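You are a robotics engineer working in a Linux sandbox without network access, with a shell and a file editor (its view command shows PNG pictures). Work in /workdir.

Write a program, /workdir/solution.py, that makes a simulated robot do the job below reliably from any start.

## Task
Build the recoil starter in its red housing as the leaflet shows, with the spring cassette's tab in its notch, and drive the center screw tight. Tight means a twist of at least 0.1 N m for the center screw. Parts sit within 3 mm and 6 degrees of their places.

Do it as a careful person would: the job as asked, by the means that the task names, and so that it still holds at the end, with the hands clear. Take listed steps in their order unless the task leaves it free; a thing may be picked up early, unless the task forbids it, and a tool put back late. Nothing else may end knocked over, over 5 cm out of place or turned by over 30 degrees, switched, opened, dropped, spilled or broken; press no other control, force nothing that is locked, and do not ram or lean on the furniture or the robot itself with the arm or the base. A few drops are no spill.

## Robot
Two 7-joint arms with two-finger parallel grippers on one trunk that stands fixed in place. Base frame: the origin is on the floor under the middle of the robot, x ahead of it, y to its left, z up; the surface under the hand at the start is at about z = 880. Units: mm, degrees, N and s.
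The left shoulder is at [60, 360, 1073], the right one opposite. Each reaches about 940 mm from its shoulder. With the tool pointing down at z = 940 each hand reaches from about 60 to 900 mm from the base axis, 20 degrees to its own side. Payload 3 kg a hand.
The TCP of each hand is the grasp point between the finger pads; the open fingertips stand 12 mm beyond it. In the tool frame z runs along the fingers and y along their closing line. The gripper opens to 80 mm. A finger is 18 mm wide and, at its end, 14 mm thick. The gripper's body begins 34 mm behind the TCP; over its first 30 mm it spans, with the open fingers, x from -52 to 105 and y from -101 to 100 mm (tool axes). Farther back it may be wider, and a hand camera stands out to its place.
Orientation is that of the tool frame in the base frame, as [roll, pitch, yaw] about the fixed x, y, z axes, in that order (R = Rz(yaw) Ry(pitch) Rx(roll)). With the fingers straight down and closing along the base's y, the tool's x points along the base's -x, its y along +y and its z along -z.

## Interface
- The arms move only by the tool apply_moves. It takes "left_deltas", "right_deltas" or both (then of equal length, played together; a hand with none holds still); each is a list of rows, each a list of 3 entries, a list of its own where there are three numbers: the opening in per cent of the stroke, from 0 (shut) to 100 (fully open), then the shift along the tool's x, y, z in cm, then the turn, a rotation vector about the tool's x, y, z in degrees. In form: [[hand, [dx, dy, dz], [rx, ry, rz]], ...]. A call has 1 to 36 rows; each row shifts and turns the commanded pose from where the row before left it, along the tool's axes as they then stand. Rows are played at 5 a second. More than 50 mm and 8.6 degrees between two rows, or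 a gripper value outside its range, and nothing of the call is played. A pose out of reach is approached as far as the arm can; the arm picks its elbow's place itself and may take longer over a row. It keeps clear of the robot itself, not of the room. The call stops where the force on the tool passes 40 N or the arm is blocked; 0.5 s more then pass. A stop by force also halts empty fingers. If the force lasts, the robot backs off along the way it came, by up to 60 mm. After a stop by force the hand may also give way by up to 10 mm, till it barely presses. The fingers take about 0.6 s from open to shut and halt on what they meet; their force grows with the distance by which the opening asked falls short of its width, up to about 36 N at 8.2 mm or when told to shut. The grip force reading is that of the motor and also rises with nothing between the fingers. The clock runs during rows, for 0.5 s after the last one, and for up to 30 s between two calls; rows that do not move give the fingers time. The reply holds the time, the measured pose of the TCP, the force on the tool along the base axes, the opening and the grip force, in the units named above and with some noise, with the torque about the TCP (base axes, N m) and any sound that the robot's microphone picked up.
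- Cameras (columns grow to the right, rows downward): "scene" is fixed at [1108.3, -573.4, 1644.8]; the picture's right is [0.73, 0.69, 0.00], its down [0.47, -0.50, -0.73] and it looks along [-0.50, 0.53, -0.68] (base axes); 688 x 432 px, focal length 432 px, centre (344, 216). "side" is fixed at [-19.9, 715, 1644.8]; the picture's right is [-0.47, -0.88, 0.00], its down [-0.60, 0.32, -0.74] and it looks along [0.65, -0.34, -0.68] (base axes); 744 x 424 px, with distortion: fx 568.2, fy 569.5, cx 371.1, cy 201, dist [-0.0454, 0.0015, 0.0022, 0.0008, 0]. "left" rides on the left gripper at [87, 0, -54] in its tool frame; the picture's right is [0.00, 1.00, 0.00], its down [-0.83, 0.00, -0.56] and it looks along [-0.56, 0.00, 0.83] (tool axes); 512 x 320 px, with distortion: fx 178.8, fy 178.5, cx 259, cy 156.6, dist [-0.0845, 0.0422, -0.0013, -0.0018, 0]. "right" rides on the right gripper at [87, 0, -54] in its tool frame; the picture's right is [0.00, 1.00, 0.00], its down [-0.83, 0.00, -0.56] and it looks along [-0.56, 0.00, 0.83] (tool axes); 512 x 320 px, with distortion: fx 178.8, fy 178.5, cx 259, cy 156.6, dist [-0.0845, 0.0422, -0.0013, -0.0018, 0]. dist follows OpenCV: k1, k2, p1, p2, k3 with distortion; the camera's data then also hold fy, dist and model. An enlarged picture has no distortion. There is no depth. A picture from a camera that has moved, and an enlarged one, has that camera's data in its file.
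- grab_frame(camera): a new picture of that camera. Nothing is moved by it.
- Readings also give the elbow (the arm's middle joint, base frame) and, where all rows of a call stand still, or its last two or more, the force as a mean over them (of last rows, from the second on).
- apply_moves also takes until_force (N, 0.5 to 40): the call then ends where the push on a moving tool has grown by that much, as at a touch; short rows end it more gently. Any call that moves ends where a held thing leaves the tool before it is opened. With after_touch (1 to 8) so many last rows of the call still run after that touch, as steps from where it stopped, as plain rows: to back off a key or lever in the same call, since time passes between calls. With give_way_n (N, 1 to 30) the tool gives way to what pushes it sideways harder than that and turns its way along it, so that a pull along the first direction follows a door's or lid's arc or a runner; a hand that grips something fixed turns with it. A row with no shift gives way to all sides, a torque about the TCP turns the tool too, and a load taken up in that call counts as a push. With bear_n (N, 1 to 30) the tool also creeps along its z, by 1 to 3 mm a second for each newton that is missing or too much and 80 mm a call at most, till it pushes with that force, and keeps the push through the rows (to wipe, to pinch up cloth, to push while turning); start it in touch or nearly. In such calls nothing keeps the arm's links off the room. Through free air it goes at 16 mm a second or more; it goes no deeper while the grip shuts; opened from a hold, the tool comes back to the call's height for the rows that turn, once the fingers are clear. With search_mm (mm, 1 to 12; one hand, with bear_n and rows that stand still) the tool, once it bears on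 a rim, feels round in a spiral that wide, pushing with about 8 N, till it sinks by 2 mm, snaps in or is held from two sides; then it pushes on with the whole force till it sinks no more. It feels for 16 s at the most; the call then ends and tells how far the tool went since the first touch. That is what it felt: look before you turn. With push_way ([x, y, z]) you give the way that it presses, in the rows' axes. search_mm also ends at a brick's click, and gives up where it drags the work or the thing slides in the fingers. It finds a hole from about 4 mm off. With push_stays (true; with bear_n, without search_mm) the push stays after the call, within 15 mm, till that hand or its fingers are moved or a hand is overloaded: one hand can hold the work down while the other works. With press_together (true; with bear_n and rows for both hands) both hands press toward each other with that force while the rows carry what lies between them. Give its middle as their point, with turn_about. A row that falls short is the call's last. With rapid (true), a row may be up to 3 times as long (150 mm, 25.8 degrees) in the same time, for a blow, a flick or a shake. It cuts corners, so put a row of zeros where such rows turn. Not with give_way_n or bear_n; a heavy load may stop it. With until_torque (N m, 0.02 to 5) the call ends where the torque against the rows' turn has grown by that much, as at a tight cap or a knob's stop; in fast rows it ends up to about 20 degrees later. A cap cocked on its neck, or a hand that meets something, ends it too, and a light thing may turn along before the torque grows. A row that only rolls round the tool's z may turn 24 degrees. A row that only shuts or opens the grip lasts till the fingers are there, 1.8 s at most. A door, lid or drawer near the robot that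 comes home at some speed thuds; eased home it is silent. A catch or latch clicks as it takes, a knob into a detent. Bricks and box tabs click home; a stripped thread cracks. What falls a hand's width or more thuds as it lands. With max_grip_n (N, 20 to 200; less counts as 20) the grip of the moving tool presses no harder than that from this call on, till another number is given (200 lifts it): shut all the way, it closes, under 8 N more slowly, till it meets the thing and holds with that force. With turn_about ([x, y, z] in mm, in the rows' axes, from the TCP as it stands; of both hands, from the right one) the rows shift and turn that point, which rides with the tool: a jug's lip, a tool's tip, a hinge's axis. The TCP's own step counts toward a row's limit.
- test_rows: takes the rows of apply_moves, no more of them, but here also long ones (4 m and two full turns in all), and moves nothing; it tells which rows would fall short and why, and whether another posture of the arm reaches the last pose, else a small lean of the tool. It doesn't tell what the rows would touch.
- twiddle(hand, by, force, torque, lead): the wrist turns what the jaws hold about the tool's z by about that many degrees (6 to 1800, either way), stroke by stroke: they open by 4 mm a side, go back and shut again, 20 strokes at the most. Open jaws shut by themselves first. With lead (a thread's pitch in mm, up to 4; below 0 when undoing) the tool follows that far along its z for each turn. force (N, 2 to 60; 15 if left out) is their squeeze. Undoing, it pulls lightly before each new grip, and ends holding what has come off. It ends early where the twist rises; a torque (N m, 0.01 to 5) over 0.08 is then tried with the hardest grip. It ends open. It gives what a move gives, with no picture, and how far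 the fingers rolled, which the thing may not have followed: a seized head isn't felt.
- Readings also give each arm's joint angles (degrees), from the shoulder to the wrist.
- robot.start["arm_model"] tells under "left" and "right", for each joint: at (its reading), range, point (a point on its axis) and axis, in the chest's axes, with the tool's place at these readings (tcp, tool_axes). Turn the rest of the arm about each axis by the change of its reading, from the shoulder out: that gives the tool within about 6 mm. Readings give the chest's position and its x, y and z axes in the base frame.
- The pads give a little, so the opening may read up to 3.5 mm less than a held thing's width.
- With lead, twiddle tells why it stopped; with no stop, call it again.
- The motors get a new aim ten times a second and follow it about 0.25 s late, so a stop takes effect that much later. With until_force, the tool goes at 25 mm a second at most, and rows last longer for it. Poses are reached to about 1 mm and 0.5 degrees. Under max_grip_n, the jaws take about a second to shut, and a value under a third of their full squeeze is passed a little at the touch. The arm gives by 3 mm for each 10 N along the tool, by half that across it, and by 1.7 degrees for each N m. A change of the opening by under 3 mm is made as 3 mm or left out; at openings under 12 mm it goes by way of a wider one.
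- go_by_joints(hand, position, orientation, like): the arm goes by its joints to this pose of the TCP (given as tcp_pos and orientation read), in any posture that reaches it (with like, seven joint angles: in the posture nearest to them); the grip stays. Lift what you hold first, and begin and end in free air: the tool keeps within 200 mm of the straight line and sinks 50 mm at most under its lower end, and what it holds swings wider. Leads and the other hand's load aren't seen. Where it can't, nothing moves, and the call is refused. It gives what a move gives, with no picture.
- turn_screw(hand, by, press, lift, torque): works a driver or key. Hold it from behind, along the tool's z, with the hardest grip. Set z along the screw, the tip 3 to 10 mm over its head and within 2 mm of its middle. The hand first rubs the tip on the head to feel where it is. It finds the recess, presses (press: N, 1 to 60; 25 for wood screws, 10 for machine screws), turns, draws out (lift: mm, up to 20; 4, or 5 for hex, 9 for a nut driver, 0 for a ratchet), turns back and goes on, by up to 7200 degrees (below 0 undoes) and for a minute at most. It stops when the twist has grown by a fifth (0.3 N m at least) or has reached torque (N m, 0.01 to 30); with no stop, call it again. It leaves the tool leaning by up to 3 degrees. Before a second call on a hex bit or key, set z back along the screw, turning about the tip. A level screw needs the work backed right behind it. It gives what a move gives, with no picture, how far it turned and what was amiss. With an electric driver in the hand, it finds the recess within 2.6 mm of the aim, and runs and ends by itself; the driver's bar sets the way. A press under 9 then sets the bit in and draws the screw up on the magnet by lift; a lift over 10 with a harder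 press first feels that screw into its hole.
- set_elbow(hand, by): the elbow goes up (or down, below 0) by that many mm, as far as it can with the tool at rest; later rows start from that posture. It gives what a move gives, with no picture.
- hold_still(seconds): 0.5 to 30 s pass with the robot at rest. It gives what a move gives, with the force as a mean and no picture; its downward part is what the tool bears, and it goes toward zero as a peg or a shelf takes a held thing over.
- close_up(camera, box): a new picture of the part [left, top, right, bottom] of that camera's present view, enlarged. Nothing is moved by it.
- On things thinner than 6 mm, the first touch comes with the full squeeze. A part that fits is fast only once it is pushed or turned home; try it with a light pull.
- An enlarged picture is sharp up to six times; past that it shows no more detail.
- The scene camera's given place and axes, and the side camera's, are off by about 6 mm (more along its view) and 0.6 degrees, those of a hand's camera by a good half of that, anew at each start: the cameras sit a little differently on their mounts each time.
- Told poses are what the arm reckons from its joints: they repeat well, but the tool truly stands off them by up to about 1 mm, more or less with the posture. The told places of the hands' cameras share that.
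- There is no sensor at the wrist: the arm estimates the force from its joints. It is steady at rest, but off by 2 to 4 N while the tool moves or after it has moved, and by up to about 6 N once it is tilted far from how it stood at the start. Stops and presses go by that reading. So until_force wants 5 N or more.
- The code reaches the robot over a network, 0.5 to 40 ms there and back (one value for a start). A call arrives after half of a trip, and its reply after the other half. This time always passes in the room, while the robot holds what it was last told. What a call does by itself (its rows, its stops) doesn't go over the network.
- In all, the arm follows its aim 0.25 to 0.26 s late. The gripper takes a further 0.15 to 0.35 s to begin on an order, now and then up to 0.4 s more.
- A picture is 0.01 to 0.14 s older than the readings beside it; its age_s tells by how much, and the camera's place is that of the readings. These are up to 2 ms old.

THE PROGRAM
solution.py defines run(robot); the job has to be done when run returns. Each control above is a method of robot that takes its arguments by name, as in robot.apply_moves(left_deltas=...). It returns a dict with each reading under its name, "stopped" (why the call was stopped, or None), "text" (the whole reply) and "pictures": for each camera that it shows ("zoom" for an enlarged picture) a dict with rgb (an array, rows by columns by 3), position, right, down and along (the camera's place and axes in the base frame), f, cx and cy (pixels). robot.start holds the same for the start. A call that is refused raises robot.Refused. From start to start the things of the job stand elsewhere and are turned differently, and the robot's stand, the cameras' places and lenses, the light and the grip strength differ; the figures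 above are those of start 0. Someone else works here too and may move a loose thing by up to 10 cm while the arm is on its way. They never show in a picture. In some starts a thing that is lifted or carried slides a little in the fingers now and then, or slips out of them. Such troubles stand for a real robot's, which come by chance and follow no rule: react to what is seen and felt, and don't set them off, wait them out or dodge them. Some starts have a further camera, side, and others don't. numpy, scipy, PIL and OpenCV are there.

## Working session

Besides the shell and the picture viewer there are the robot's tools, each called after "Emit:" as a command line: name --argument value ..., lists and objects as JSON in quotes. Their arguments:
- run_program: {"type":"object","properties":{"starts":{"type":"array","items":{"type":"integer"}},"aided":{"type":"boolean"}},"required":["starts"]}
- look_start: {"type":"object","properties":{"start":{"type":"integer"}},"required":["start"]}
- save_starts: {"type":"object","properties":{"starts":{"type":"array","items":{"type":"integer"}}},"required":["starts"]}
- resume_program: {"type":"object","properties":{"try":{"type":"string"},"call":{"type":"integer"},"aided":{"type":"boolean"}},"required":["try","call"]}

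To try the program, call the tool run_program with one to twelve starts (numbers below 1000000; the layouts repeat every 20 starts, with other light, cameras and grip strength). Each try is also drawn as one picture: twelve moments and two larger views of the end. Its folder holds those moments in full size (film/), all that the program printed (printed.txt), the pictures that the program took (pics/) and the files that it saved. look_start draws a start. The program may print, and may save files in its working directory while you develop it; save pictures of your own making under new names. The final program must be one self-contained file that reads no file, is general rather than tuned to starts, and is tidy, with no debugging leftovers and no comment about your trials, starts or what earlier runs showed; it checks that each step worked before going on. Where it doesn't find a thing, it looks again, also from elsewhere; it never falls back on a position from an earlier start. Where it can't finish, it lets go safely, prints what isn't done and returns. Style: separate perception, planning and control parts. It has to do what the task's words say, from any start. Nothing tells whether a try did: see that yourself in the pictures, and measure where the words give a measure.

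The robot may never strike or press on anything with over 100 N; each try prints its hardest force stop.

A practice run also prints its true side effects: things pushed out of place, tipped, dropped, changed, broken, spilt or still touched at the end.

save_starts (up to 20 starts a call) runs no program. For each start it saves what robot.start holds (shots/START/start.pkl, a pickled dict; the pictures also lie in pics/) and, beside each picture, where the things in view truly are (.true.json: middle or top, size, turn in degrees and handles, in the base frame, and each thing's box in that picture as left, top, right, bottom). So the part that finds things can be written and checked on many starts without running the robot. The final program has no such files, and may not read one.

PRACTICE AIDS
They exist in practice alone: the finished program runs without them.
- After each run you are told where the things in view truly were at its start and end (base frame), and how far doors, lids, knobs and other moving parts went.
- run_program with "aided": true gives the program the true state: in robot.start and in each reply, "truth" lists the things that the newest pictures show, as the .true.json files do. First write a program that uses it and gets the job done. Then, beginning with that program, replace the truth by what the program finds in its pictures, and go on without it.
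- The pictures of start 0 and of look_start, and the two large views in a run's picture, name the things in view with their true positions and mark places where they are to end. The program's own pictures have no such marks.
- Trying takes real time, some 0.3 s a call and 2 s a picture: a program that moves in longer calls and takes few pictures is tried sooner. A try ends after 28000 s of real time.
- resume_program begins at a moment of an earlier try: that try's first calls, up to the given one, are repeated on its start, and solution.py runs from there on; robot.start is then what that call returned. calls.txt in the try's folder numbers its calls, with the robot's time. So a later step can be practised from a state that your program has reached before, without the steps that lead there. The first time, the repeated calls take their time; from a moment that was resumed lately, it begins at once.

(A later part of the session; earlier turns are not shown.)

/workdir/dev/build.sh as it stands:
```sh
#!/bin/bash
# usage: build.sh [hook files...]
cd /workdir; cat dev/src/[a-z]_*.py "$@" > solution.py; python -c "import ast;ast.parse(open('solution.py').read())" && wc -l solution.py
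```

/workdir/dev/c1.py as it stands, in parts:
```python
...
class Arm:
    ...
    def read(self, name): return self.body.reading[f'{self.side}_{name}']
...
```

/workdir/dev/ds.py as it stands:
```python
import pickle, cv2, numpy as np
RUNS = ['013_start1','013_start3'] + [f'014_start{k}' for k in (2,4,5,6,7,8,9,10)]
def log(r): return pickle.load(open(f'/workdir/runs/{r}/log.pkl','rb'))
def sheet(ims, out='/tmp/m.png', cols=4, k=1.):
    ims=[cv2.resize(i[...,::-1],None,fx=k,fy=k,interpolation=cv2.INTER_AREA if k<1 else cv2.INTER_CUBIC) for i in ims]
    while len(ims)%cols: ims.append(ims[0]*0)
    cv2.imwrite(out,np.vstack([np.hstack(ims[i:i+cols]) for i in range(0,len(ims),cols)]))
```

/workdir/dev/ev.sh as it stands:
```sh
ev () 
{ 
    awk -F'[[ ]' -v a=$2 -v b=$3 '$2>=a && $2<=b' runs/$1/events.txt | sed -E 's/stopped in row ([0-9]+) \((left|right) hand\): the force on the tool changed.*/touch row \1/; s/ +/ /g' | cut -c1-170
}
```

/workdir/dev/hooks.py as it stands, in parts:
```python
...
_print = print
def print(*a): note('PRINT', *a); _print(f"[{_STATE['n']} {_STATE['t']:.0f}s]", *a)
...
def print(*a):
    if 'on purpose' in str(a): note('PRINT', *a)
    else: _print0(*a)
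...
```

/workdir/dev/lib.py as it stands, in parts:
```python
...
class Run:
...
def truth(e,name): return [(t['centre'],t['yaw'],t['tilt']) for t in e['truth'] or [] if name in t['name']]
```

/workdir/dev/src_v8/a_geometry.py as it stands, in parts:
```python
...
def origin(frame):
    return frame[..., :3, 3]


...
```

```bash
cd /workdir; grep -nE "PRINT|DROPPED|TAKEN|INSERTED|!|NUDGE|REMOVAL|HOMING|follow_board" runs/054_start126/events.txt | cut -d: -f2- | sed -E 's/ +/ /g' | cut -c1-210 | head -48
```

```text
[80 110s] TAKEN spring cassette left [-2. 40. 12. 85. -9. 52. 7.] tilt 1.0
[85 115s] DROPPED spring cassette [([803.0, 213.0, 906.0], -46.0, 23)]
[85 115s] PRINT Trying again: (dropped on purpose).
[92 125s] #12 track rim follow_board sup 0.94 [767.4, -19.8, 889.7, -0.1, 0.1, -0.1] d [ 0.4 0.2 0.1 -0. 0. -0.9] 0.2s
[114 162s] TAKEN spring cassette left [-1. 56. 13. 54. 7. 78. 34.] tilt 23.0
[125 180s] INSERTED spring cassette [ 0.6 -0.3 0.3] [-0.6, 0.3, 2.8]
[159 226s] TAKEN rope reel left [ 7. 39. 12. 84. -11. 53. 28.] tilt 0.0
[164 232s] DROPPED rope reel [([780.0, -8.0, 944.0], -82.0, 45)]
[164 232s] PRINT Trying again: (dropped on purpose).
[173 247s] #26 track rim follow_board sup 0.69 [768.3, -18.0, 889.1, 0.1, -0.1, -0.1] d [ 1. 2.4 -0.4 0.1 -0.1 -0.6] 0.2s
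[238 348s] PRINT Trying again: the rope reel is nowhere to be seen.
[247 364s] #34 track rim follow_board sup 0.48 [742.1, 18.8, 889.2, -0.0, 0.1, 0.0] d [-0.1 -0.8 -0.3 0. -0. -0.4] 0.2s
[310 485s] ! apply_moves ['stopped in row 2 (left hand): the force on the tool passed its limit at 48 N (the readings are from after the stop); the commanded']
[340 564s] ! apply_moves ['stopped in row 6 (left hand): the force on the tool passed its limit at 49 N (the readings are from after the stop); the commanded']
[361 619s] ! apply_moves ['stopped in row 6 (left hand): the force on the tool passed its limit at 44 N (the readings are from after the stop); the commanded']
[370 638s] ! apply_moves ['stopped in row 2 (left hand): the force on the tool passed its limit at 50 N (the readings are from after the stop); the commanded']
[414 742s] ! apply_moves ['stopped in row 2 (left hand): the force on the tool passed its limit at 44 N (the readings are from after the stop); the commanded']
[425 760s] ! apply_moves ['stopped in row 3 (left hand): the force on the tool passed its limit at 48 N (the readings are from after the stop); the commanded']
[444 799s] PRINT Trying again: the spring cassette is nowhere to be seen.
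[451 816s] #60 track rim follow_board sup 0.19 [683.0, -150.4, 889.1, 0.2, 0.3, 15.9] d [ 13.9 -10.2 -0.4 0.2 0.3 0.9] 0.2s
[489 899s] HOMING spring cassette None 0.7s
[489 899s] REMOVAL spring cassette ('left', 56, [-0.6, -1.0, 14.4, -85.6, 148.2, 7.5], 'cost', 6.9, 'goal', [543.4, -5.1, 880.5, 0.0, -0.0, -89.2], 'twist', np.float64(8.0)) 5.8s
[490 910s] ! apply_moves ['stopped in row 3 (left hand): the force on the tool passed its limit at 40 N (the readings are from after the stop); the commanded']
[491 912s] PRINT Trying again: the left hand was stopped on its way.
[498 924s] #66 track rim follow_board sup 0.14 [659.1, -103.0, 889.2, -0.0, 0.1, 6.7] d [-0.3 -0.6 -0.3 0. 0. -0.5] 0.2s
[527 986s] HOMING spring cassette None 0.6s
[527 986s] REMOVAL spring cassette ('left', 56, [2.4, -9.1, 14.1, -128.8, 98.8, 28.6], 'cost', 30.1, 'goal', [543.4, -5.1, 880.5, -0.0, -0.0, -89.3], 'twist', np.float64(63.0)) 4.0s
[531 1000s] ! apply_moves ["stopped in row 4 (left hand): the force on the tool changed by as much as was asked; the commanded pose now lies on the row's line"]
[532 1000s] PRINT Trying again: the left hand met something.
[540 1013s] #73 track rim follow_board sup 0.12 [649.6, -141.7, 889.5, -0.0, 0.1, -3.3] d [ 0.1 0.1 -0. -0. -0. -0.4] 0.2s
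[549 1026s] HOMING spring cassette None 0.6s
[549 1026s] REMOVAL spring cassette ('left', np.float64(66.0), [-4.9, 4.4, 15.3, -118.0, 120.4, 15.5], 'cost', 32.6, 'goal', [543.4, -5.1, 880.5, -0.0, -0.0, -88.9], 'twist', np.float64(40.0)) 3.9s
[553 1042s] ! apply_moves ['stopped in row 3 (left hand): the force on the tool passed its limit at 43 N (the readings are from after the stop); the commanded']
[554 1042s] PRINT Trying again: the left hand met something.
[563 1055s] #77 track rim follow_board sup 0.15 [641.3, -149.0, 888.3, 0.1, 0.2, -8.9] d [-8.3 -1.9 -1.3 0.1 0.1 0.6] 0.2s
[727 1476s] PRINT Trying again: the spring cassette is nowhere to be seen.
[733 1483s] #106 track rim follow_board sup 0.15 [648.9, -83.9, 889.6, -0.1, 0.1, 8.3] d [-0.2 0.5 0.1 -0. -0. -0.1] 0.2s
[774 1584s] NUDGE spring cassette ('left', 0, [-5.3, -38.6, 13.5, -126.5, 128.0, 0.0], 'cost', 31.9, 'goal', [774.8, 355.7, 894.0, -0.0, 0.0, 0.7], 'twist', np.float64(93.0)) 3.4s
[777 1599s] ! apply_moves ['heard: thud, thud', "stopped in row 3 (left hand): the force on the tool changed by as much as was asked; the commanded pose now lies on the row's line"]
[778 1600s] ! apply_moves ['heard: thud']
[778 1600s] PRINT Trying again: the left hand met something.
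[786 1612s] #115 track rim follow_board sup 0.13 [650.8, -85.6, 889.4, -0.0, 0.1, 9.3] d [ 0.1 -0.3 -0.1 0. 0. -0.1] 0.2s
[795 1631s] NUDGE spring cassette ('left', 0, [-10.4, -38.5, 13.5, 126.3, -128.2, -0.1], 'cost', 39.6, 'goal', [774.7, 356.3, 893.9, -0.0, -0.1, 0.8], 'twist', np.float64(93.0)) 3.5s
[798 1647s] ! apply_moves ["stopped in row 3 (left hand): the force on the tool changed by as much as was asked; the commanded pose now lies on the row's line"]
[799 1648s] PRINT Trying again: the left hand met something.
[807 1659s] #118 track rim follow_board sup 0.19 [659.7, -88.7, 889.8, -0.0, 0.3, -1.1] d [ 11.5 -6.9 0.3 -0. 0.2 -10.5] 0.2s
[816 1675s] NUDGE spring cassette ('left', 0, [-0.5, -38.6, 13.5, 126.2, -128.3, -0.0], 'cost', 41.3, 'goal', [774.2, 356.3, 893.9, -0.0, -0.0, 0.9], 'twist', np.float64(93.0)) 3.9s
[819 1686s] ! apply_moves ["stopped in row 3 (left hand): the force on the tool changed by as much as was asked; the commanded pose now lies on the row's line"]
```

View /workdir/runs/054_start126/film.png

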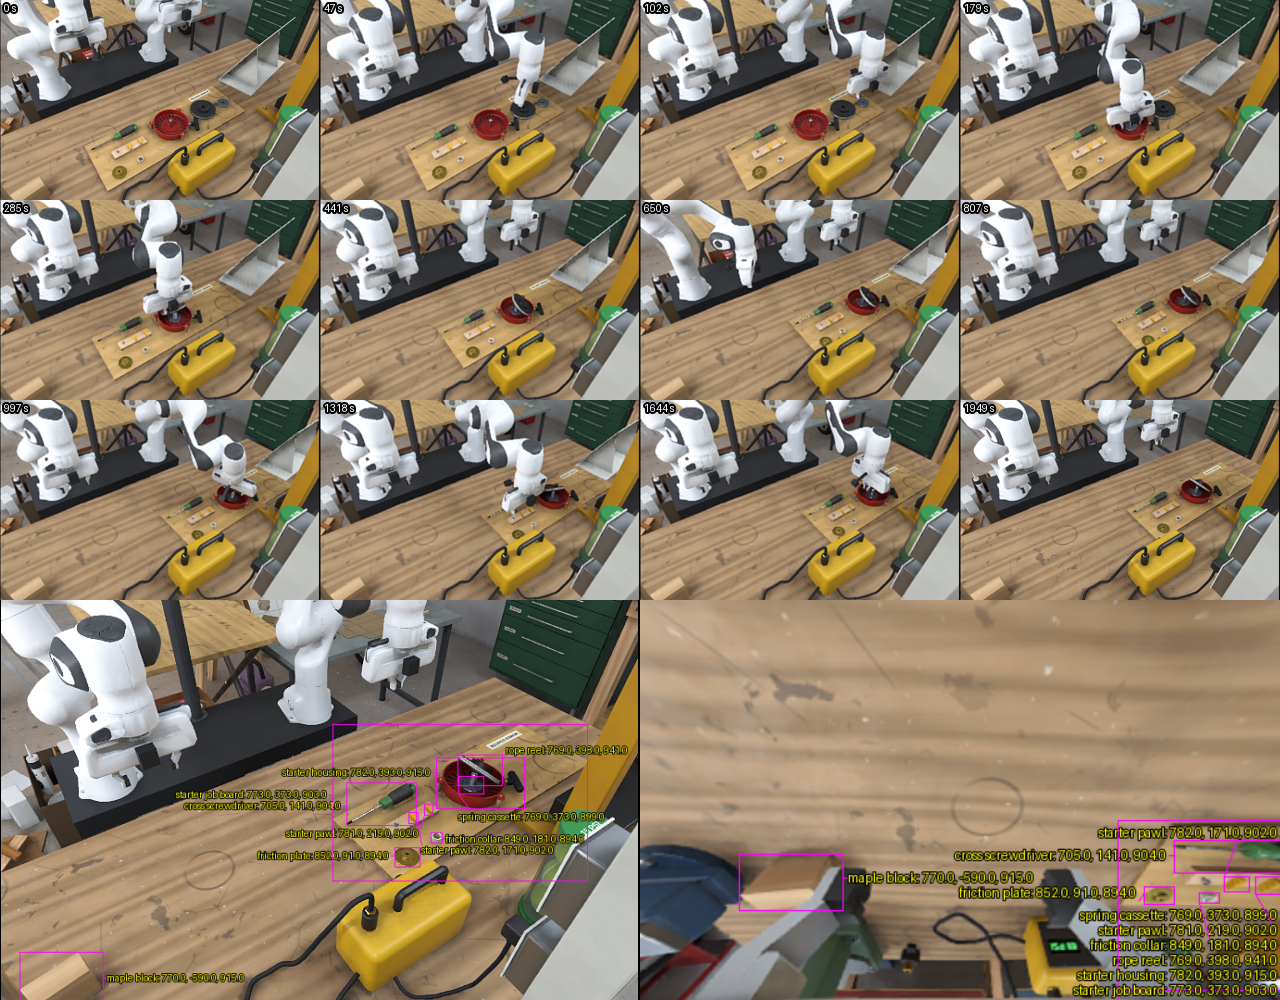

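```bash
cd /workdir; . dev/ev.sh; ev 054_start125 1085 1160 | grep -v settled | cut -c1-190 | head -40; cat > /tmp/t.py <<'EOF'
__name__='x'
exec(open('/workdir/dev/lib.py').read())
R=Run('054_start125')
ims=[]
for i,e in enumerate(R.views):
    if 1085<=e['n']<=1160: print(i,e['n'],e['side'],e['tags'][:2],origin(e['tool']).round(),truth(e,'driver'))
EOF
OMP_NUM_THREADS=1 python /tmp/t.py
```

```text
[1086 1736s] #223 track friction plate align sup 0.89 [767.5, -20.6, 937.1, 0.1, -0.4, -0.0] d [-0.3 -0.4 -0.1 -0. 0.1 0. ] 0.1s
[1086 1736s] #224 track center screw* align sup 0.91 [767.9, -19.7, 934.5, 0.0, -0.6, 90.1] d [ 0. 0. 0. -0. -0. -0.] 0.0s
[1088 1738s] #225 track friction plate align sup 0.80 [767.7, -20.4, 937.4, 0.1, -0.5, -0.0] d [-0.2 -0.1 0.1 -0. 0. 0. ] 0.1s
[1088 1738s] #226 track center screw* align sup 0.93 [767.9, -19.8, 934.5, 0.0, -0.6, 90.1] d [ 0. -0. 0. -0. -0. -0.] 0.0s
[1088 1738s] #227 track screwdriver measure_bit sup 0.97 [767.7, -20.2, 966.8, -0.9, -0.8, -76.2] d [-0.1 -0.4 0.5 -0.9 -0.1 0. ] 0.2s
[1093 1745s] ! apply_moves ["touch row 11
[1094 1747s] torque 0.06 yaw 89.0 tip [767.8 -19.2 950.3]
[1095 1749s] torque 0.34 yaw 83.0 tip [767.9 -19. 950.1]
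[1096 1750s] torque 0.38 yaw 78.0 tip [767.9 -19.2 950.3]
[1097 1752s] torque 0.43 yaw 72.0 tip [768.8 -19.6 950. ]
[1098 1754s] torque 0.59 yaw 66.0 tip [769. -19.6 950.1]
[1099 1756s] torque 0.54 yaw 60.0 tip [768.7 -19.4 949.9]
[1100 1758s] torque 0.61 yaw 54.0 tip [768.7 -18.9 950.1]
[1101 1759s] torque 0.8 yaw 48.0 tip [768.8 -18.7 949.9]
[1102 1761s] torque 0.74 yaw 42.0 tip [768.6 -18.6 950. ]
[1103 1763s] torque 0.02 yaw 35.0 tip [768.7 -18.4 950.1]
[1104 1764s] torque 0.04 yaw 29.0 tip [768.9 -18.7 950.1]
[1106 1768s] PRINT Trying again: the screwdriver slipped out of the fingers.
[1109 1775s] ! apply_moves ['stopped in row 2 (right hand): the force on the tool passed its limit at 50 N (the readings are from after the stop); the commande']
[1110 1776s] ! apply_moves ['right hand out of reach, approached as far as the arm can: row 4 (row 4: the arm is stretched; short by 5.0 mm and 0.0 degrees)']
[1110 1776s] PRINT Trying again: the right hand was stopped on its way.
[1117 1782s] #228 track rim follow_board sup 0.85 [768.7, -19.9, 889.2, -0.0, -0.2, -0.1] d [-0.4 1. 0.2 -0. 0.1 0.6] 0.2s
[1119 1784s] guess screwdriver 334 [([1018.0, -136.0, 903.0], 59, 0.7), ([1016.0, -108.0, 902.0], 59, 0.62), ([1010.0, -160.0, 891.0], 87, 0.3)] 1.2s
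[1121 1786s] guess screwdriver 335 [] 0.0s
[1123 1789s] guess screwdriver 336 [] 0.0s
[1126 1795s] guess screwdriver 337 [] 0.0s
[1129 1799s] guess screwdriver 338 [] 0.0s
[1132 1803s] guess screwdriver 339 [] 0.0s
[1135 1808s] guess screwdriver 340 [] 0.0s
[1137 1810s] guess screwdriver 341 [] 0.0s
[1140 1814s] guess screwdriver 342 [] 0.0s
[1143 1818s] guess screwdriver 343 [] 0.0s
[1146 1822s] guess screwdriver 344 [([929.0, 244.0, 974.0], 121, 0.56)] 0.5s
[1149 1827s] guess screwdriver 345 [] 0.0s
[1152 1830s] guess screwdriver 346 [] 0.0s
[1155 1833s] guess screwdriver 347 [] 0.0s
[1158 1836s] guess screwdriver 348 [] 0.0s
[1158 1836s] PRINT Trying again: the screwdriver is nowhere to be seen.
329 1086 left ['measure_bit', 'stand_on_screw'] [ 651.   90. 1023.] [([770.0, -21.0, 1068.0], -80.0, 85)]
330 1088 left ['measure_bit', 'stand_on_screw'] [ 734.  169. 1023.] [([770.0, -21.0, 1068.0], -80.0, 85)]
331 1113 right ['overview', 'follow_board'] [ 760.  -24. 1060.] [([863.0, -11.0, 987.0], -169.0, 64)]
332 1115 right ['follow_board', 'recover'] [793. -70. 982.] [([863.0, -11.0, 987.0], -169.0, 64)]
333 1117 right ['follow_board', 'recover'] [746.  28. 982.] [([863.0, -11.0, 987.0], -169.0, 64)]
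334 1119 right ['overview', 'search'] [ 758.  -24. 1060.] [([863.0, -11.0, 987.0], -169.0, 64)]
335 1121 right ['overview', 'search'] [ 607.  -24. 1059.] [([863.0, -11.0, 987.0], -169.0, 64)]
336 1123 right ['overview', 'search'] [ 757. -215. 1060.] [([863.0, -11.0, 987.0], -169.0, 64)]
337 1126 left ['overview', 'search'] [ 756.  167. 1060.] [([863.0, -11.0, 987.0], -169.0, 64)]
338 1129 right ['overview', 'search'] [ 608. -215. 1060.] [([863.0, -11.0, 987.0], -169.0, 64)]
339 1132 left ['overview', 'search'] [ 607.  167. 1059.] [([863.0, -11.0, 987.0], -169.0, 64)]
340 1135 right ['overview', 'search'] [ 458.  -26. 1059.] [([863.0, -11.0, 987.0], -169.0, 64)]
341 1137 right ['overview', 'search'] [ 458. -215. 1059.] []
342 1140 left ['overview', 'search'] [ 456.  166. 1058.] []
343 1143 right ['overview', 'search'] [ 765. -301. 1060.] [([863.0, -11.0, 987.0], -169.0, 64)]
344 1146 left ['overview', 'search'] [ 755.  261. 1061.] [([863.0, -11.0, 987.0], -169.0, 64)]
345 1149 right ['overview', 'search'] [ 617. -301. 1059.] [([863.0, -11.0, 987.0], -169.0, 64)]
346 1152 left ['overview', 'search'] [ 605.  260. 1060.] [([863.0, -11.0, 987.0], -169.0, 64)]
347 1155 right ['overview', 'search'] [ 470. -302. 1060.] []
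348 1158 left ['overview', 'search'] [ 455.  261. 1058.] []
```

View /workdir/runs/054_start125/film.png

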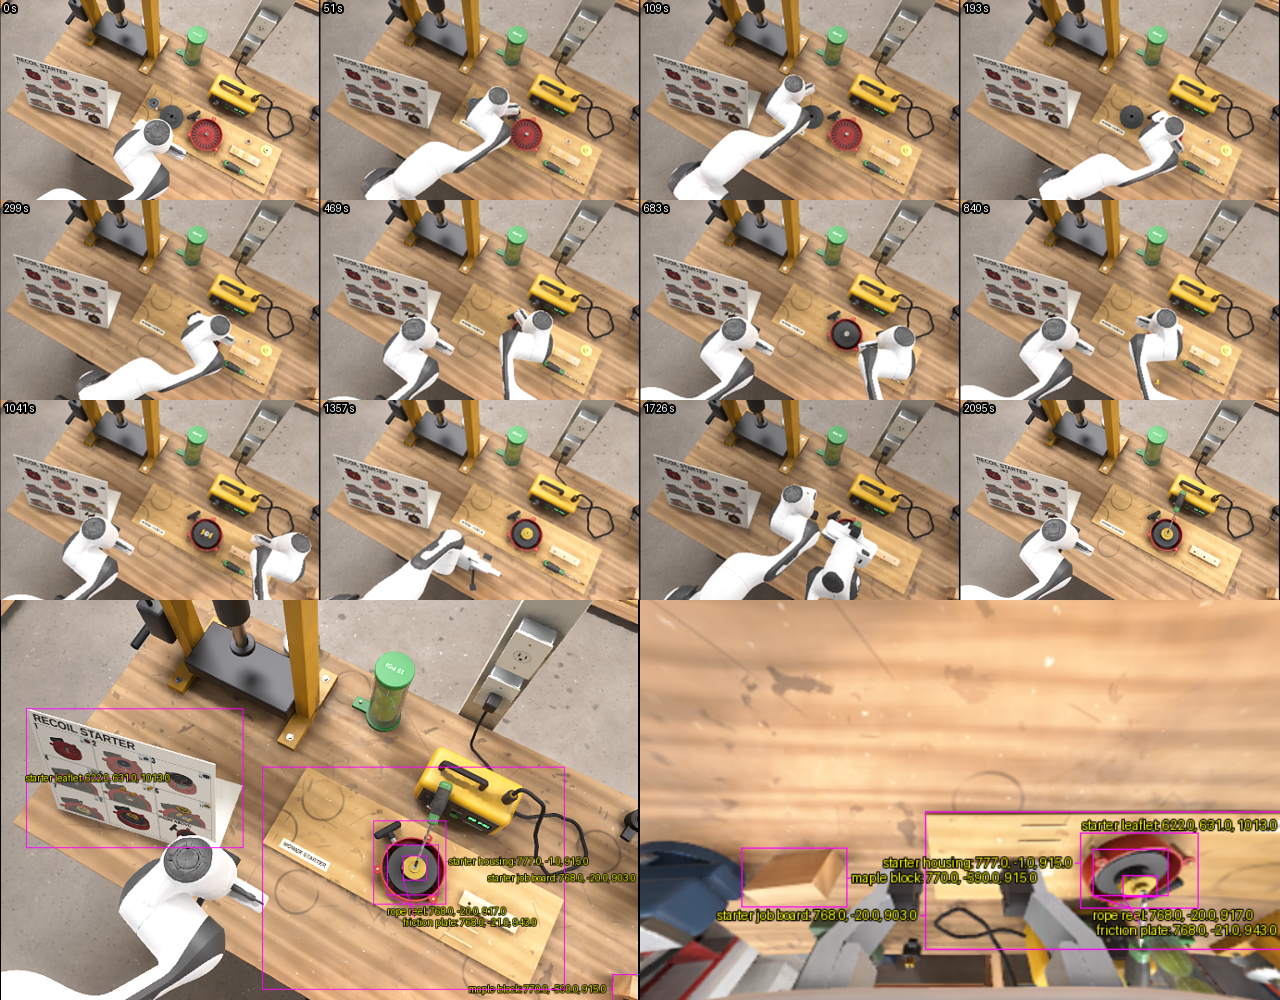

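```bash
cd /workdir; cat dev/strokes.py; for r in runs/047_* runs/048_* runs/051_* runs/054_*; do python dev/strokes.py $r; done 2>&1 | cut -c1-170; cat > /tmp/x.py <<'EOF'

def _run(robot):
    _print({k: v for k, v in robot.start.items() if k.startswith('right') and 'joint' not in k})
    for c, box in (('left', [0, 0, 512, 320]), ('right', [0, 0, 512, 320])):
        p = robot.grab_frame(camera=c)['pictures'][c]
        cv2.imwrite(f'my_{c}.png', p['rgb'][..., ::-1])
    _print([t for t in robot.close_up(camera='scene', box=[0,0,688,432])['truth'] if 'driver' in t['name']])
EOF
dev/build.sh dev/hooks.py /tmp/x.py dev/resume.py
```

```text
import sys,re
for r in sys.argv[1:]:
    print('==',r); cur=[]
    for l in open(r+'/events.txt'):
        m=re.search(r'torque (\S+) yaw (\S+) tip \[\s*(\S+)\s+(\S+)\s+(\S+)\s*\]',l)
        if m: cur.append([float(a) for a in m.groups()])
        if 'screwdriver measure_bit' in l: print('   ',re.sub(r' +',' ',l.split('measure_bit')[1].strip())[:90])
        if 'STROKE' in l: print('  xy',cur[0][2:4],cur[-1][2:4],' '.join('%.1f/%d'%(c[4]-950,100*c[0]) for c in cur),l.split('STROKE')[1][:12]); cur=[]
== runs/047_start37
    sup 0.79 [765.1, -7.5, 964.4, 0.4, -2.4, -91.1] d [-1. 11.8 -1. -1. -2. 0. ] 0.1s
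    sup 0.84 [768.9, -28.0, 956.6, -1.8, -5.3, -91.1] d [ 1.9 -8.5 0.4 -4.5 -2.3 0. ] 0.1s
    sup 0.77 [766.8, -19.3, 956.4, 0.1, 0.1, -91.1] d [-0.2 0.3 -0.3 -0. -0. -0. ] 0.1s
  xy [766.6, -19.2] [767.5, -19.9] 0.8/13 0.9/-1 0.8/6 0.2/8 -0.1/16 -0.1/5 -0.1/17 -0.3/57 -0.1/46 -0.2/52 0.0/60 -0.2/54 -0.2/60 -0.2/84 0.0/98 -0.2/21  True 0.25 [
== runs/047_start38
    sup 0.82 [767.1, -18.7, 965.9, 0.0, -0.6, -91.4] d [-0.4 1.2 -0.8 -0.4 -0.5 0. ] 0.1s
    sup 0.85 [767.2, -19.4, 957.9, 0.3, -0.9, -91.4] d [ 0.4 1.1 0.7 -0.3 -0.7 0. ] 0.1s
  xy [767.3, -19.8] [767.4, -19.6] 1.2/-4 1.1/-8 1.1/-3 1.0/19 0.4/14 0.1/22 0.4/37 0.3/38 0.4/49 0.2/50 0.2/64 0.3/55 0.3/64 0.2/105 0.4/54  True 0.21 [
== runs/047_start39
    sup 0.85 [767.5, -19.3, 967.3, 0.1, -0.2, -91.0] d [-0.4 1.1 0.7 -0.1 -0.1 -0. ] 0.1s
    sup 0.85 [768.1, -19.9, 957.3, 1.1, -0.6, -91.5] d [-0.1 1. 0.3 0.2 -1. -0. ] 0.1s
  xy [767.9, -19.3] [769.6, -20.7] 1.6/-16 1.6/-4 1.9/-17 1.3/-16 0.6/-19 0.5/-14 0.5/9 0.6/17 0.6/8 0.6/-8 0.6/24 0.6/13 0.5/35 0.6/17 0.6/28 0.8/32 0.8/30 0.7/-54  True
== runs/047_start40
    sup 0.80 [765.2, -18.1, 962.2, -0.0, 0.7, -91.6] d [-2.5 1.8 -3.7 0.6 0.2 -0. ] 0.1s
    sup 0.77 [768.4, -20.1, 956.7, 0.7, -0.7, -91.3] d [ 0.2 -0.1 -0.6 0. -0.8 0. ] 0.1s
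  xy [768.0, -19.3] [768.6, -18.9] -1.8/-43 -1.7/-12 -1.6/-26 -1.6/-16 -2.7/-10 -2.7/-12 -2.7/-2 -2.7/33 -2.7/40 -2.8/1  True -0.21 
== runs/047_start41
    sup 0.87 [767.9, -7.7, 965.4, 0.0, 0.3, -91.2] d [-2.6 11.9 0.2 0.5 -0.1 -0. ] 0.1s
    sup 0.81 [771.7, -26.1, 955.0, -0.1, -1.2, -91.4] d [ 1.5 -7.3 -2.1 -0.9 -0.6 0. ] 0.1s
    sup 0.82 [771.0, -19.3, 956.7, -0.7, -1.3, -91.5] d [ 0.5 -0.5 0.3 -1. -0.5 0. ] 0.1s
  xy [770.4, -18.1] [772.1, -19.7] 1.1/15 1.1/-13 1.0/8 0.7/15 0.4/-6 0.4/2 0.5/4 0.4/-21 0.3/-17 -0.6/-28 -0.5/-39 -0.4/-34 0.0/-35 0.1/-32 0.2/-28 0.4/-41 -0.1/-27 0.4/
    sup 0.78 [769.8, -19.8, 965.0, -0.6, -0.2, -91.5] d [-0.5 -1.1 -0.2 -0.5 0.2 0. ] 0.1s
  xy [770.3, -17.7] [771.1, -19.1] -0.1/4 -0.1/24 -0.3/1 -0.3/14 -0.5/14 -0.7/-8 -0.6/-11 -0.8/-10 -0.5/-23 -0.7/-28 -0.6/-24 -0.5/-24 -0.3/-25 -0.2/-33 -0.1/-42 -0.2/-41
    sup 0.81 [769.2, -19.3, 966.0, 0.1, 0.1, -91.2] d [-0.7 0.2 -0.1 -0.2 -0.2 -0. ] 0.1s
  xy [769.7, -18.4] [771.9, -18.4] -0.2/-12 -0.1/-1 -0.2/-3 -0.3/11 -0.2/5 -0.5/4 -0.6/9 -0.7/2 -0.7/-1 -0.8/-3 -0.7/-21 -0.5/-19 -0.2/-26 0.0/-23 -0.2/-20 0.1/-26 0.0/-2
    sup 0.79 [771.0, -18.5, 966.3, 0.1, -0.9, -91.4] d [ 0.2 -0. 0.3 -0.2 -0.6 0. ] 0.1s
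  xy [769.8, -18.0] [771.4, -18.2] -0.1/7 -0.2/1 -0.3/-4 -0.4/20 -0.2/20 -0.4/30 -0.5/21 -0.7/16 -0.7/18 -0.7/20 -0.5/28 -0.4/39 -0.2/31 0.1/37 0.1/61 0.1/61 0.1/65 0.1/-
== runs/047_start42
    sup 0.80 [769.1, -20.1, 966.7, 1.0, -0.4, -91.3] d [ 0.7 0.1 0.9 0.2 -0.8 -0. ] 0.1s
  xy [768.3, -20.5] [768.3, -19.7] 1.2/16 1.1/-1 1.3/1 1.2/-9 0.9/-8 0.2/1 0.2/14 0.0/36 0.2/19 0.1/56 0.1/43 0.1/38 0.1/53 -0.1/62 0.1/64 0.0/56 -0.1/71 -0.1/-20  True -
== runs/047_start43
    sup 0.72 [763.5, -19.8, 964.7, 0.1, 1.5, -91.5] d [-4.4 3.2 -0.4 1.1 0.8 -0. ] 0.1s
    sup 0.80 [767.3, -21.3, 957.3, 0.1, -0.9, -91.5] d [ 0.1 0.1 0.4 -0.4 -0.7 0. ] 0.1s
  xy [767.0, -21.0] [767.1, -20.3] 0.8/-57 0.7/-44 0.6/-62 -0.4/-56 -0.3/-48 -0.4/-45 -0.4/-16 -0.4/-20 -0.5/-11 -0.5/-10 -0.3/-21 -0.4/12 -0.6/6 -0.5/28 -0.5/-50  True -
== runs/047_start44
    sup 0.80 [770.1, -17.0, 965.3, 0.7, 0.4, -91.5] d [ 1.5 1.8 -2.1 0.7 -0. -0. ] 0.1s
    sup 0.84 [767.3, -18.9, 957.7, -0.0, -0.4, -91.2] d [-0.2 0. 0.1 -0.2 -0.1 -0. ] 0.1s
  xy [767.5, -18.2] [768.9, -19.0] 1.5/-2 1.6/-31 1.3/9 0.8/3 0.7/-3 0.4/47 0.5/19 0.3/40 0.3/43 0.5/70 0.5/73 0.4/74 0.5/84 0.5/3  True 0.07 [
== runs/048_start45
    sup 0.79 [769.1, -14.3, 965.6, 2.1, 1.3, -91.2] d [ 1.5 4.7 -1.1 2.4 -0.7 -0. ] 0.1s
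    sup 0.82 [767.8, -18.0, 957.7, 0.1, -0.2, -91.2] d [-0.2 -0.2 0.3 -0.1 -0.2 -0. ] 0.1s
  xy [767.9, -17.3] [769.5, -20.1] 1.5/48 1.5/38 1.2/44 0.4/44 0.4/53 0.3/56 0.5/47 0.4/37 0.4/59 0.3/73 0.5/75 0.4/66 0.4/74 0.2/64 0.5/80 0.5/92 0.5/83 0.3/2  True -0.0
== runs/048_start46
    sup 0.83 [768.3, -19.5, 967.4, 0.5, 0.4, -91.1] d [ 0.2 1.5 0.2 0.7 0.1 -0. ] 0.2s
  xy [768.7, -20.2] [770.1, -19.7] 1.4/-2 1.4/11 1.3/-5 0.3/2 0.3/1 0.4/23 0.4/20 0.4/25 0.4/35 0.3/37 0.4/39 0.5/47 0.5/52 0.5/59 0.4/56 0.4/67 0.0/51 -0.1/-12  True -0.
== runs/048_start47
    sup 0.76 [769.8, -19.0, 962.9, 0.6, -0.8, -91.1] d [ 1.9 0. -1.6 -0.1 -1. 0. ] 0.1s
    sup 0.75 [767.7, -18.5, 956.6, 0.3, 0.3, -91.5] d [-0.3 1.3 0.2 0.3 0. 0. ] 0.1s
    sup 0.86 [768.3, -20.1, 956.1, -0.0, -0.5, -91.4] d [ 0.2 -0.1 0.4 -0.4 -0.5 0. ] 0.1s
  xy [768.3, -18.7] [769.8, -20.5] -0.2/32 0.1/39 -0.1/31 -0.7/31 -1.4/19 -1.2/28 -1.3/35 -1.5/42 -1.6/65 -1.3/77 -1.5/99 -1.4/88 -1.4/94 -1.3/109 -0.9/140 -1.2/24  True 
== runs/048_start48
    sup 0.79 [767.2, -19.8, 966.3, 0.5, 0.3, -91.3] d [-0.6 2. 0.2 0.5 -0.3 -0. ] 0.2s
  xy [767.1, -20.3] [769.3, -20.5] 1.5/-1 1.6/7 0.8/16 0.3/15 0.3/34 0.3/45 0.3/43 0.3/59 0.4/93 0.4/25  True 0.18 [
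== runs/048_start49
    sup 0.77 [768.6, -18.0, 967.0, 1.1, -0.6, -90.9] d [ 2.2 0.9 0.1 0.2 -1. -0. ] 0.1s
    sup 0.83 [766.2, -18.4, 958.2, 1.2, 1.0, -91.4] d [-0.5 1.6 0.7 1.2 -0.2 -0. ] 0.2s
    sup 0.84 [766.4, -20.7, 957.5, -0.5, -0.8, -91.4] d [-0.5 -0.7 -0. -0.7 -0.1 -0. ] 0.2s
  xy [766.7, -19.5] [767.2, -20.7] 1.8/17 1.7/31 1.9/33 1.6/26 0.7/28 1.1/41 0.6/51 0.8/72 0.8/78 0.8/65 0.9/72 0.7/84 0.6/90 0.5/100 0.6/49  True 0.2 [7
== runs/048_start50
    sup 0.80 [768.8, -20.0, 965.2, 0.2, 0.6, -91.4] d [ 0.5 0.7 -0.8 0.4 0.3 0. ] 0.1s
    sup 0.82 [766.3, -19.9, 958.0, -0.2, 0.6, -91.5] d [-1.1 0.9 0.6 0.3 0.5 -0. ] 0.1s
  xy [766.8, -20.0] [767.8, -19.8] 1.4/-25 1.4/-18 1.5/-3 0.6/-8 0.5/-4 0.9/10 0.5/12 0.6/23 0.3/13 0.5/31 0.7/44 0.7/55 0.5/-5  True -0.11 
== runs/048_start51
    sup 0.81 [765.7, -18.4, 967.0, 1.1, 0.1, -91.7] d [-1.5 2.3 -0.2 0.9 -0.5 0. ] 0.1s
    sup 0.83 [766.7, -20.3, 958.2, 1.4, 0.1, -91.2] d [ 0.1 0.5 0.5 0.8 -1. -0. ] 0.1s
  xy [766.7, -19.5] [768.2, -19.1] 1.6/28 1.8/25 1.7/17 1.4/5 0.7/44 0.7/24 0.7/28 0.7/36 0.6/68 0.6/69 0.5/76 0.5/88 0.5/95 0.7/99 0.6/81 0.8/100 0.6/127 0.9/28  True 0.
== runs/048_start52
    sup 0.77 [762.4, -79.9, 966.8, 1.0, -1.1, -178.9] d [ 1.7 -0.1 1.5 -0.5 -0.8 0. ] 0.1s
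    sup 0.87 [761.2, -79.0, 957.1, 1.4, 1.4, -178.9] d [ 0.4 -0. 0. 1. -0.9 -0. ] 0.1s
  xy [760.8, -80.2] [760.9, -80.4] -0.1/3 -0.1/-5 0.2/0 0.0/9 0.0/16 0.2/25 0.0/33 -0.1/55 0.1/40 0.2/43 0.0/65 0.0/77 0.1/40 -0.2/74 -0.2/85 -0.2/5  True -0.07 
== runs/048_start53
    sup 0.80 [764.3, -18.0, 965.9, -0.6, 1.5, -91.3] d [-3.6 2.2 -1.1 0.5 1.1 -0. ] 0.1s
    sup 0.80 [768.6, -19.5, 958.1, 0.2, -0.4, -91.3] d [ 0.6 0.3 0.4 -0.2 -0.5 -0. ] 0.1s
  xy [767.8, -19.7] [768.0, -19.6] 1.2/-2 1.2/-2 1.2/-5 1.0/-16 0.3/-4 0.3/-10 0.5/21 0.5/34 0.2/44 0.3/44 0.4/56 0.1/59 0.1/84 0.3/3  True -0.03 
== runs/048_start54
    sup 0.76 [768.3, -18.9, 965.1, 0.4, -0.5, -91.7] d [-0.2 1.9 -0.8 0.1 -0.7 0. ] 0.1s
    sup 0.79 [768.0, -20.2, 955.4, 0.1, 0.0, -91.1] d [ 0.1 -0.2 -0.7 0.3 -0.3 -0. ] 0.1s
  xy [767.5, -19.3] [768.3, -20.5] 0.7/1 0.5/-2 0.6/3 -0.1/13 -0.1/0 -0.2/20 -0.4/22 -0.3/39 -0.2/53 -0.1/63 -0.4/85 -0.2/9  True 0.1 [7
== runs/048_start55
    sup 0.79 [766.2, -19.3, 966.5, 0.7, -0.1, -91.2] d [-0.6 1.8 0. 0.3 -0.5 -0. ] 0.1s
    sup 0.82 [766.6, -20.1, 957.0, 0.7, -0.8, -91.2] d [-0.1 0.6 0. -0.2 -0.8 -0. ] 0.1s
  xy [766.6, -19.1] [767.5, -19.1] 1.2/27 1.1/20 1.2/18 1.1/28 0.1/26 0.1/24 0.2/31 0.2/47 0.1/46 0.2/48 0.2/54 0.1/59 0.1/63 0.1/74 0.3/77 0.2/73 0.3/78 0.3/-13  True -0
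== runs/048_start56
    sup 0.80 [768.4, -18.8, 965.0, -1.1, -2.5, -91.3] d [ 0.1 0.6 -1.5 -2.4 -0.8 -0. ] 0.2s
  xy [768.0, -20.0] [767.9, -19.1] 1.4/34 1.0/30 0.4/28 0.2/23 0.3/23 0.2/36 0.2/37 0.2/28 0.2/38 0.1/46 0.1/49 0.1/77 0.4/71 0.5/78 0.5/84 0.3/76 0.2/62 -0.1/-4  True 0.
== runs/051_start118
    sup 0.74 [767.8, -14.3, 962.8, 1.0, 2.5, -91.1] d [-0.5 4.2 -2.9 2.4 1. -0. ] 0.1s
    sup 0.82 [767.6, -17.7, 956.5, 0.6, -0.6, -91.1] d [ 0.3 0. 0.3 -0.2 -0.8 -0. ] 0.1s
  xy [767.1, -18.0] [768.8, -18.4] 2.3/10 0.2/11 -0.1/0 -0.1/2 0.3/1 0.1/6 0.2/8 0.2/-2 0.0/-8 -0.2/-2 -1.0/-2 -1.1/8 -1.2/-2 -0.9/22 -1.1/31 -1.2/15 -1.1/35 -1.1/-20  Tr
== runs/051_start119
== runs/051_start120
    sup 0.83 [770.9, -16.9, 967.1, -0.4, 0.8, -175.2] d [1.6 3.2 0.3 0.4 0.3 0. ] 0.2s
    sup 0.81 [769.4, -19.3, 957.9, -1.3, 0.5, -175.1] d [ 0.2 0.4 0.1 0.3 0.7 -0. ] 0.2s
  xy [768.9, -20.7] [769.9, -20.9] 2.1/0 2.1/3 1.8/-7 1.0/5 1.3/11 1.3/39 1.1/49 1.3/53 1.2/56 1.3/38 1.3/73 1.3/83 1.4/14  True 0.24 [
== runs/051_start121
== runs/051_start122
    sup 0.80 [768.0, -19.2, 966.8, -0.8, -1.1, -91.1] d [-0.9 0.9 -1.4 -1.6 -0.1 -0. ] 0.2s
    sup 0.78 [769.1, -20.0, 958.7, 0.5, 0.9, -91.4] d [-0.1 0.3 0. 0.7 0.2 0. ] 0.2s
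  xy [767.7, -19.5] [769.4, -19.4] 2.3/19 2.1/16 2.1/19 2.2/38 2.0/26 2.0/12 2.1/25 2.1/22 2.3/25 2.3/15 2.1/27 1.2/28 1.1/49 1.2/48 1.2/74 1.1/54 1.0/59 0.8/32  True 0.2
== runs/051_start123
    sup 0.74 [769.9, -19.3, 965.6, 0.8, 0.4, -91.5] d [ 1.9 -0.1 -0.7 0.9 -0.1 0. ] 0.2s
    sup 0.76 [767.3, -17.8, 957.8, 0.6, 0.5, -91.5] d [-1.6 1.5 -0.1 0.5 0.1 0. ] 0.1s
    sup 0.72 [768.6, -20.0, 957.5, 0.3, -0.5, -91.2] d [ 0.5 -0.2 -0.1 0.1 -0.5 0. ] 0.2s
  xy [767.7, -18.4] [769.1, -19.7] 1.9/19 1.9/28 1.4/5 0.7/6 1.1/22 0.9/37 0.8/18 0.9/37 0.7/43 0.8/53 0.8/60 0.8/68 0.9/64 0.9/76 0.9/81 1.1/99 1.1/11  True 0.08 [
== runs/054_start124
    sup 0.75 [769.3, -33.7, 967.8, -1.8, -0.6, -91.5] d [ -1.1 -12.3 0.4 -1.3 1. -0. ] 0.1s
    sup 0.86 [770.4, -17.7, 958.7, 1.3, 1.1, -91.5] d [ 0. 2.1 0.8 1.5 -0.2 -0. ] 0.2s
    sup 0.74 [770.0, -19.6, 958.2, 2.5, 3.0, -91.5] d [ 0.1 0.8 0.3 3.5 0.2 -0. ] 0.2s
  xy [769.6, -19.5] [771.5, -19.7] 1.8/15 1.8/6 1.9/10 2.1/5 2.1/10 2.0/-4 1.8/-4 0.9/14 1.2/19 1.1/18 1.0/20 1.1/30 1.0/43 1.0/39 1.2/54 1.3/61 1.1/42 1.0/-16  True -0.1
== runs/054_start125
    sup 0.92 [768.8, -24.2, 963.4, -1.2, -0.9, -75.9] d [ 2.3 -4.5 -3.8 -1.2 -0. 0. ] 0.2s
    sup 0.98 [767.9, -19.1, 957.0, -0.4, -0.0, -76.5] d [ 0.5 0.3 -0.6 -0.2 0. 0. ] 0.1s
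  xy [767.4, -18.9] [769.2, -19.3] 1.0/-4 0.9/-7 0.8/9 0.8/10 0.8/1 0.8/-11 0.9/10 1.0/12 0.9/19 0.9/-7 0.8/-5 0.3/17 0.4/-8 0.2/8 0.1/21 0.2/12 -0.1/20 0.0/-16  False -0
    sup 0.97 [767.7, -20.2, 966.8, -0.9, -0.8, -76.2] d [-0.1 -0.4 0.5 -0.9 -0.1 0. ] 0.2s
== runs/054_start126
== runs/054_start127
    sup 0.84 [767.4, -19.9, 964.1, 0.7, -0.4, -91.6] d [ 0.7 0.5 -1.4 -0. -1. -0. ] 0.1s
  xy [767.8, -19.0] [769.2, -21.3] -0.4/12 -0.2/7 -0.4/2 -1.6/23 -1.7/8 -1.7/28 -1.3/57 -1.5/53 -1.2/44 -1.3/64 -0.7/80 -0.6/81 -0.1/98 -0.5/19  True 0.25 [
== runs/054_start128
    sup 0.78 [767.5, -16.9, 963.2, 0.5, 0.5, -91.2] d [-2.8 2.5 -2. 0.7 0.1 -0. ] 0.1s
    sup 0.80 [769.3, -17.6, 956.3, 0.5, -0.1, -91.1] d [ 0.1 1.6 0.1 0.1 -0.6 -0. ] 0.1s
    sup 0.82 [768.8, -19.2, 955.5, -0.0, -0.4, -91.2] d [ 0.2 -0.3 -0.5 -0.3 -0.3 0. ] 0.2s
  xy [769.0, -18.7] [770.7, -19.0] 0.0/3 0.4/17 0.4/25 0.6/16 0.5/10 0.4/2 0.5/6 0.5/1 0.6/-10 0.3/-13 0.6/10 0.4/8 0.4/3 0.4/32 -0.2/35 -0.1/28 -0.2/25 -0.2/5  False 0.2
    sup 0.76 [771.2, -21.2, 965.2, 0.8, -0.2, -91.0] d [ 1.9 -1.3 0.4 0.2 -0.4 -0. ] 0.1s
    sup 0.83 [769.2, -18.2, 956.3, 0.6, -0.1, -91.6] d [-0. 0.8 0.2 0.1 -0.3 -0. ] 0.1s
  xy [768.9, -18.3] [770.4, -18.2] -0.9/8 -0.9/16 -0.8/41 -0.8/50 -0.7/47 -0.9/69 -0.9/69 -0.6/65 -0.6/85 -0.6/90 -0.6/14  True 0.3 [7
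== runs/054_start129
2506 solution.py
```

Emit:
resume_program --try "054_start125" --call 1105 --aided true

```text
start 125: the program ran to its end; ended at 1766 s after 6 calls; force stops 1, the hardest at 40 N; side effects: wj rs driver is still touched; picture: runs/055_start125/film.png
truly, at the start (base frame, mm): spring cassette middle [785.0, 268.0, 894.0], turned -35.0 degrees; rope reel middle [768.0, 162.0, 902.0], turned -70.0 degrees; starter pawl middle [772.0, -172.0, 902.0], turned -90.0 degrees; starter pawl middle [772.0, -220.0, 902.0], turned -90.0 degrees; friction collar middle [838.0, -210.0, 894.0], turned -90.0 degrees; friction plate middle [840.0, -300.0, 894.0], turned -90.0 degrees; starter housing middle [777.0, -1.0, 915.0], turned -90.0 degrees; starter job board middle [768.0, -20.0, 903.0], turned -90.0 degrees; cross screwdriver middle [694.0, -248.0, 904.0], turned -90.0 degrees; tire inflator pressure dial middle [922.0, 5.0, 940.0], turned to 0.0 degrees (shut 0.0, open 120.0); tire inflator start button middle [929.0, -50.0, 928.0], slid to -0.0 (shut 0.0, open 4.0)
truly, at the end (base frame, mm): spring cassette middle [763.0, -19.0, 899.0], turned -91.0 degrees; rope reel middle [768.0, -20.0, 917.0], turned -92.0 degrees; starter pawl middle [767.0, -1.0, 927.0], turned 89.0 degrees; friction plate middle [768.0, -20.0, 943.0], turned -93.0 degrees; center screw middle [768.0, -20.0, 943.0], turned -93.0 degrees; cross screwdriver middle [772.0, -22.0, 1051.0], turned -133.0 degrees; starter housing middle [777.0, -1.0, 915.0], turned -91.0 degrees; starter job board middle [768.0, -20.0, 903.0], turned -90.0 degrees; tire inflator pressure dial middle [922.0, 5.0, 940.0], turned to 0.0 degrees (shut 0.0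, open 120.0); tire inflator start button middle [929.0, -50.0, 928.0], slid to -0.0 (shut 0.0, open 4.0); tire inflator air chuck middle [990.0, -130.0, 1022.0], turned -90.0 degrees; tire inflator middle [988.0, -50.0, 961.0], turned -90.0 degrees; tennis ball middle [1100.0, 220.0, 992.0], turned 140.0 degrees; tennis ball middle [1100.0, 220.0, 1059.0], turned -170.0 degrees; ball pressurizer middle [1100.0, 240.0, 989.0], turned 90.0 degrees; tire inflator hose middle [991.0, -254.0, 942.0]
truly, parts that move: tire inflator pressure dial turns from 0 (shut) to 120 (open) degrees: 0 at the start, 0 to 0 on the way, 0 at the end; tire inflator start button slides from 0 (shut) to 4 (open) mm: -0 at the start, -0 to -0 on the way, -0 at the end; measuring drawer slides from 0 (shut) to 352 (open) mm: 0 at the start, 0 to 0 on the way, 0 at the end; spanners drawer slides from 0 (shut) to 352 (open) mm: 0 at the start, 0 to 0 on the way, 0 at the end; locks drawer slides from 0 (shut) to 352 (open) mm: 0 at the start, 0 to 0 on the way, 0 at the end; bronze bushing slides from 0 (shut) to 17 (open) mm: 0 at the start, 0 to 0 on the way, 0 at the end
{'right_tcp_pos': [757.5, -24.5, 1124.4], 'right_orientation': [178.7, 52.7, -158.2], 'right_force': [3.0, -3.8, 8.4], 'right_mean force': [3.01, -3.88, 8.54], 'right_moment': [0.33, 0.18, 0.34], 'right_opening': 27.4, 'right_finger_force': 33.4, 'right_elbow': [214.0, -227.2, 1328.0]}
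[{'name': 'cross screwdriver', 'centre': [772.0, -22.0, 1051.0], 'size': [204.0, 34.0, 31.0], 'yaw': -133.0, 'tilt': 85, 'foot_top_z': [948.0, 1155.0], 'handles': [[776.0, -17.0, 1108.0]]}]
```

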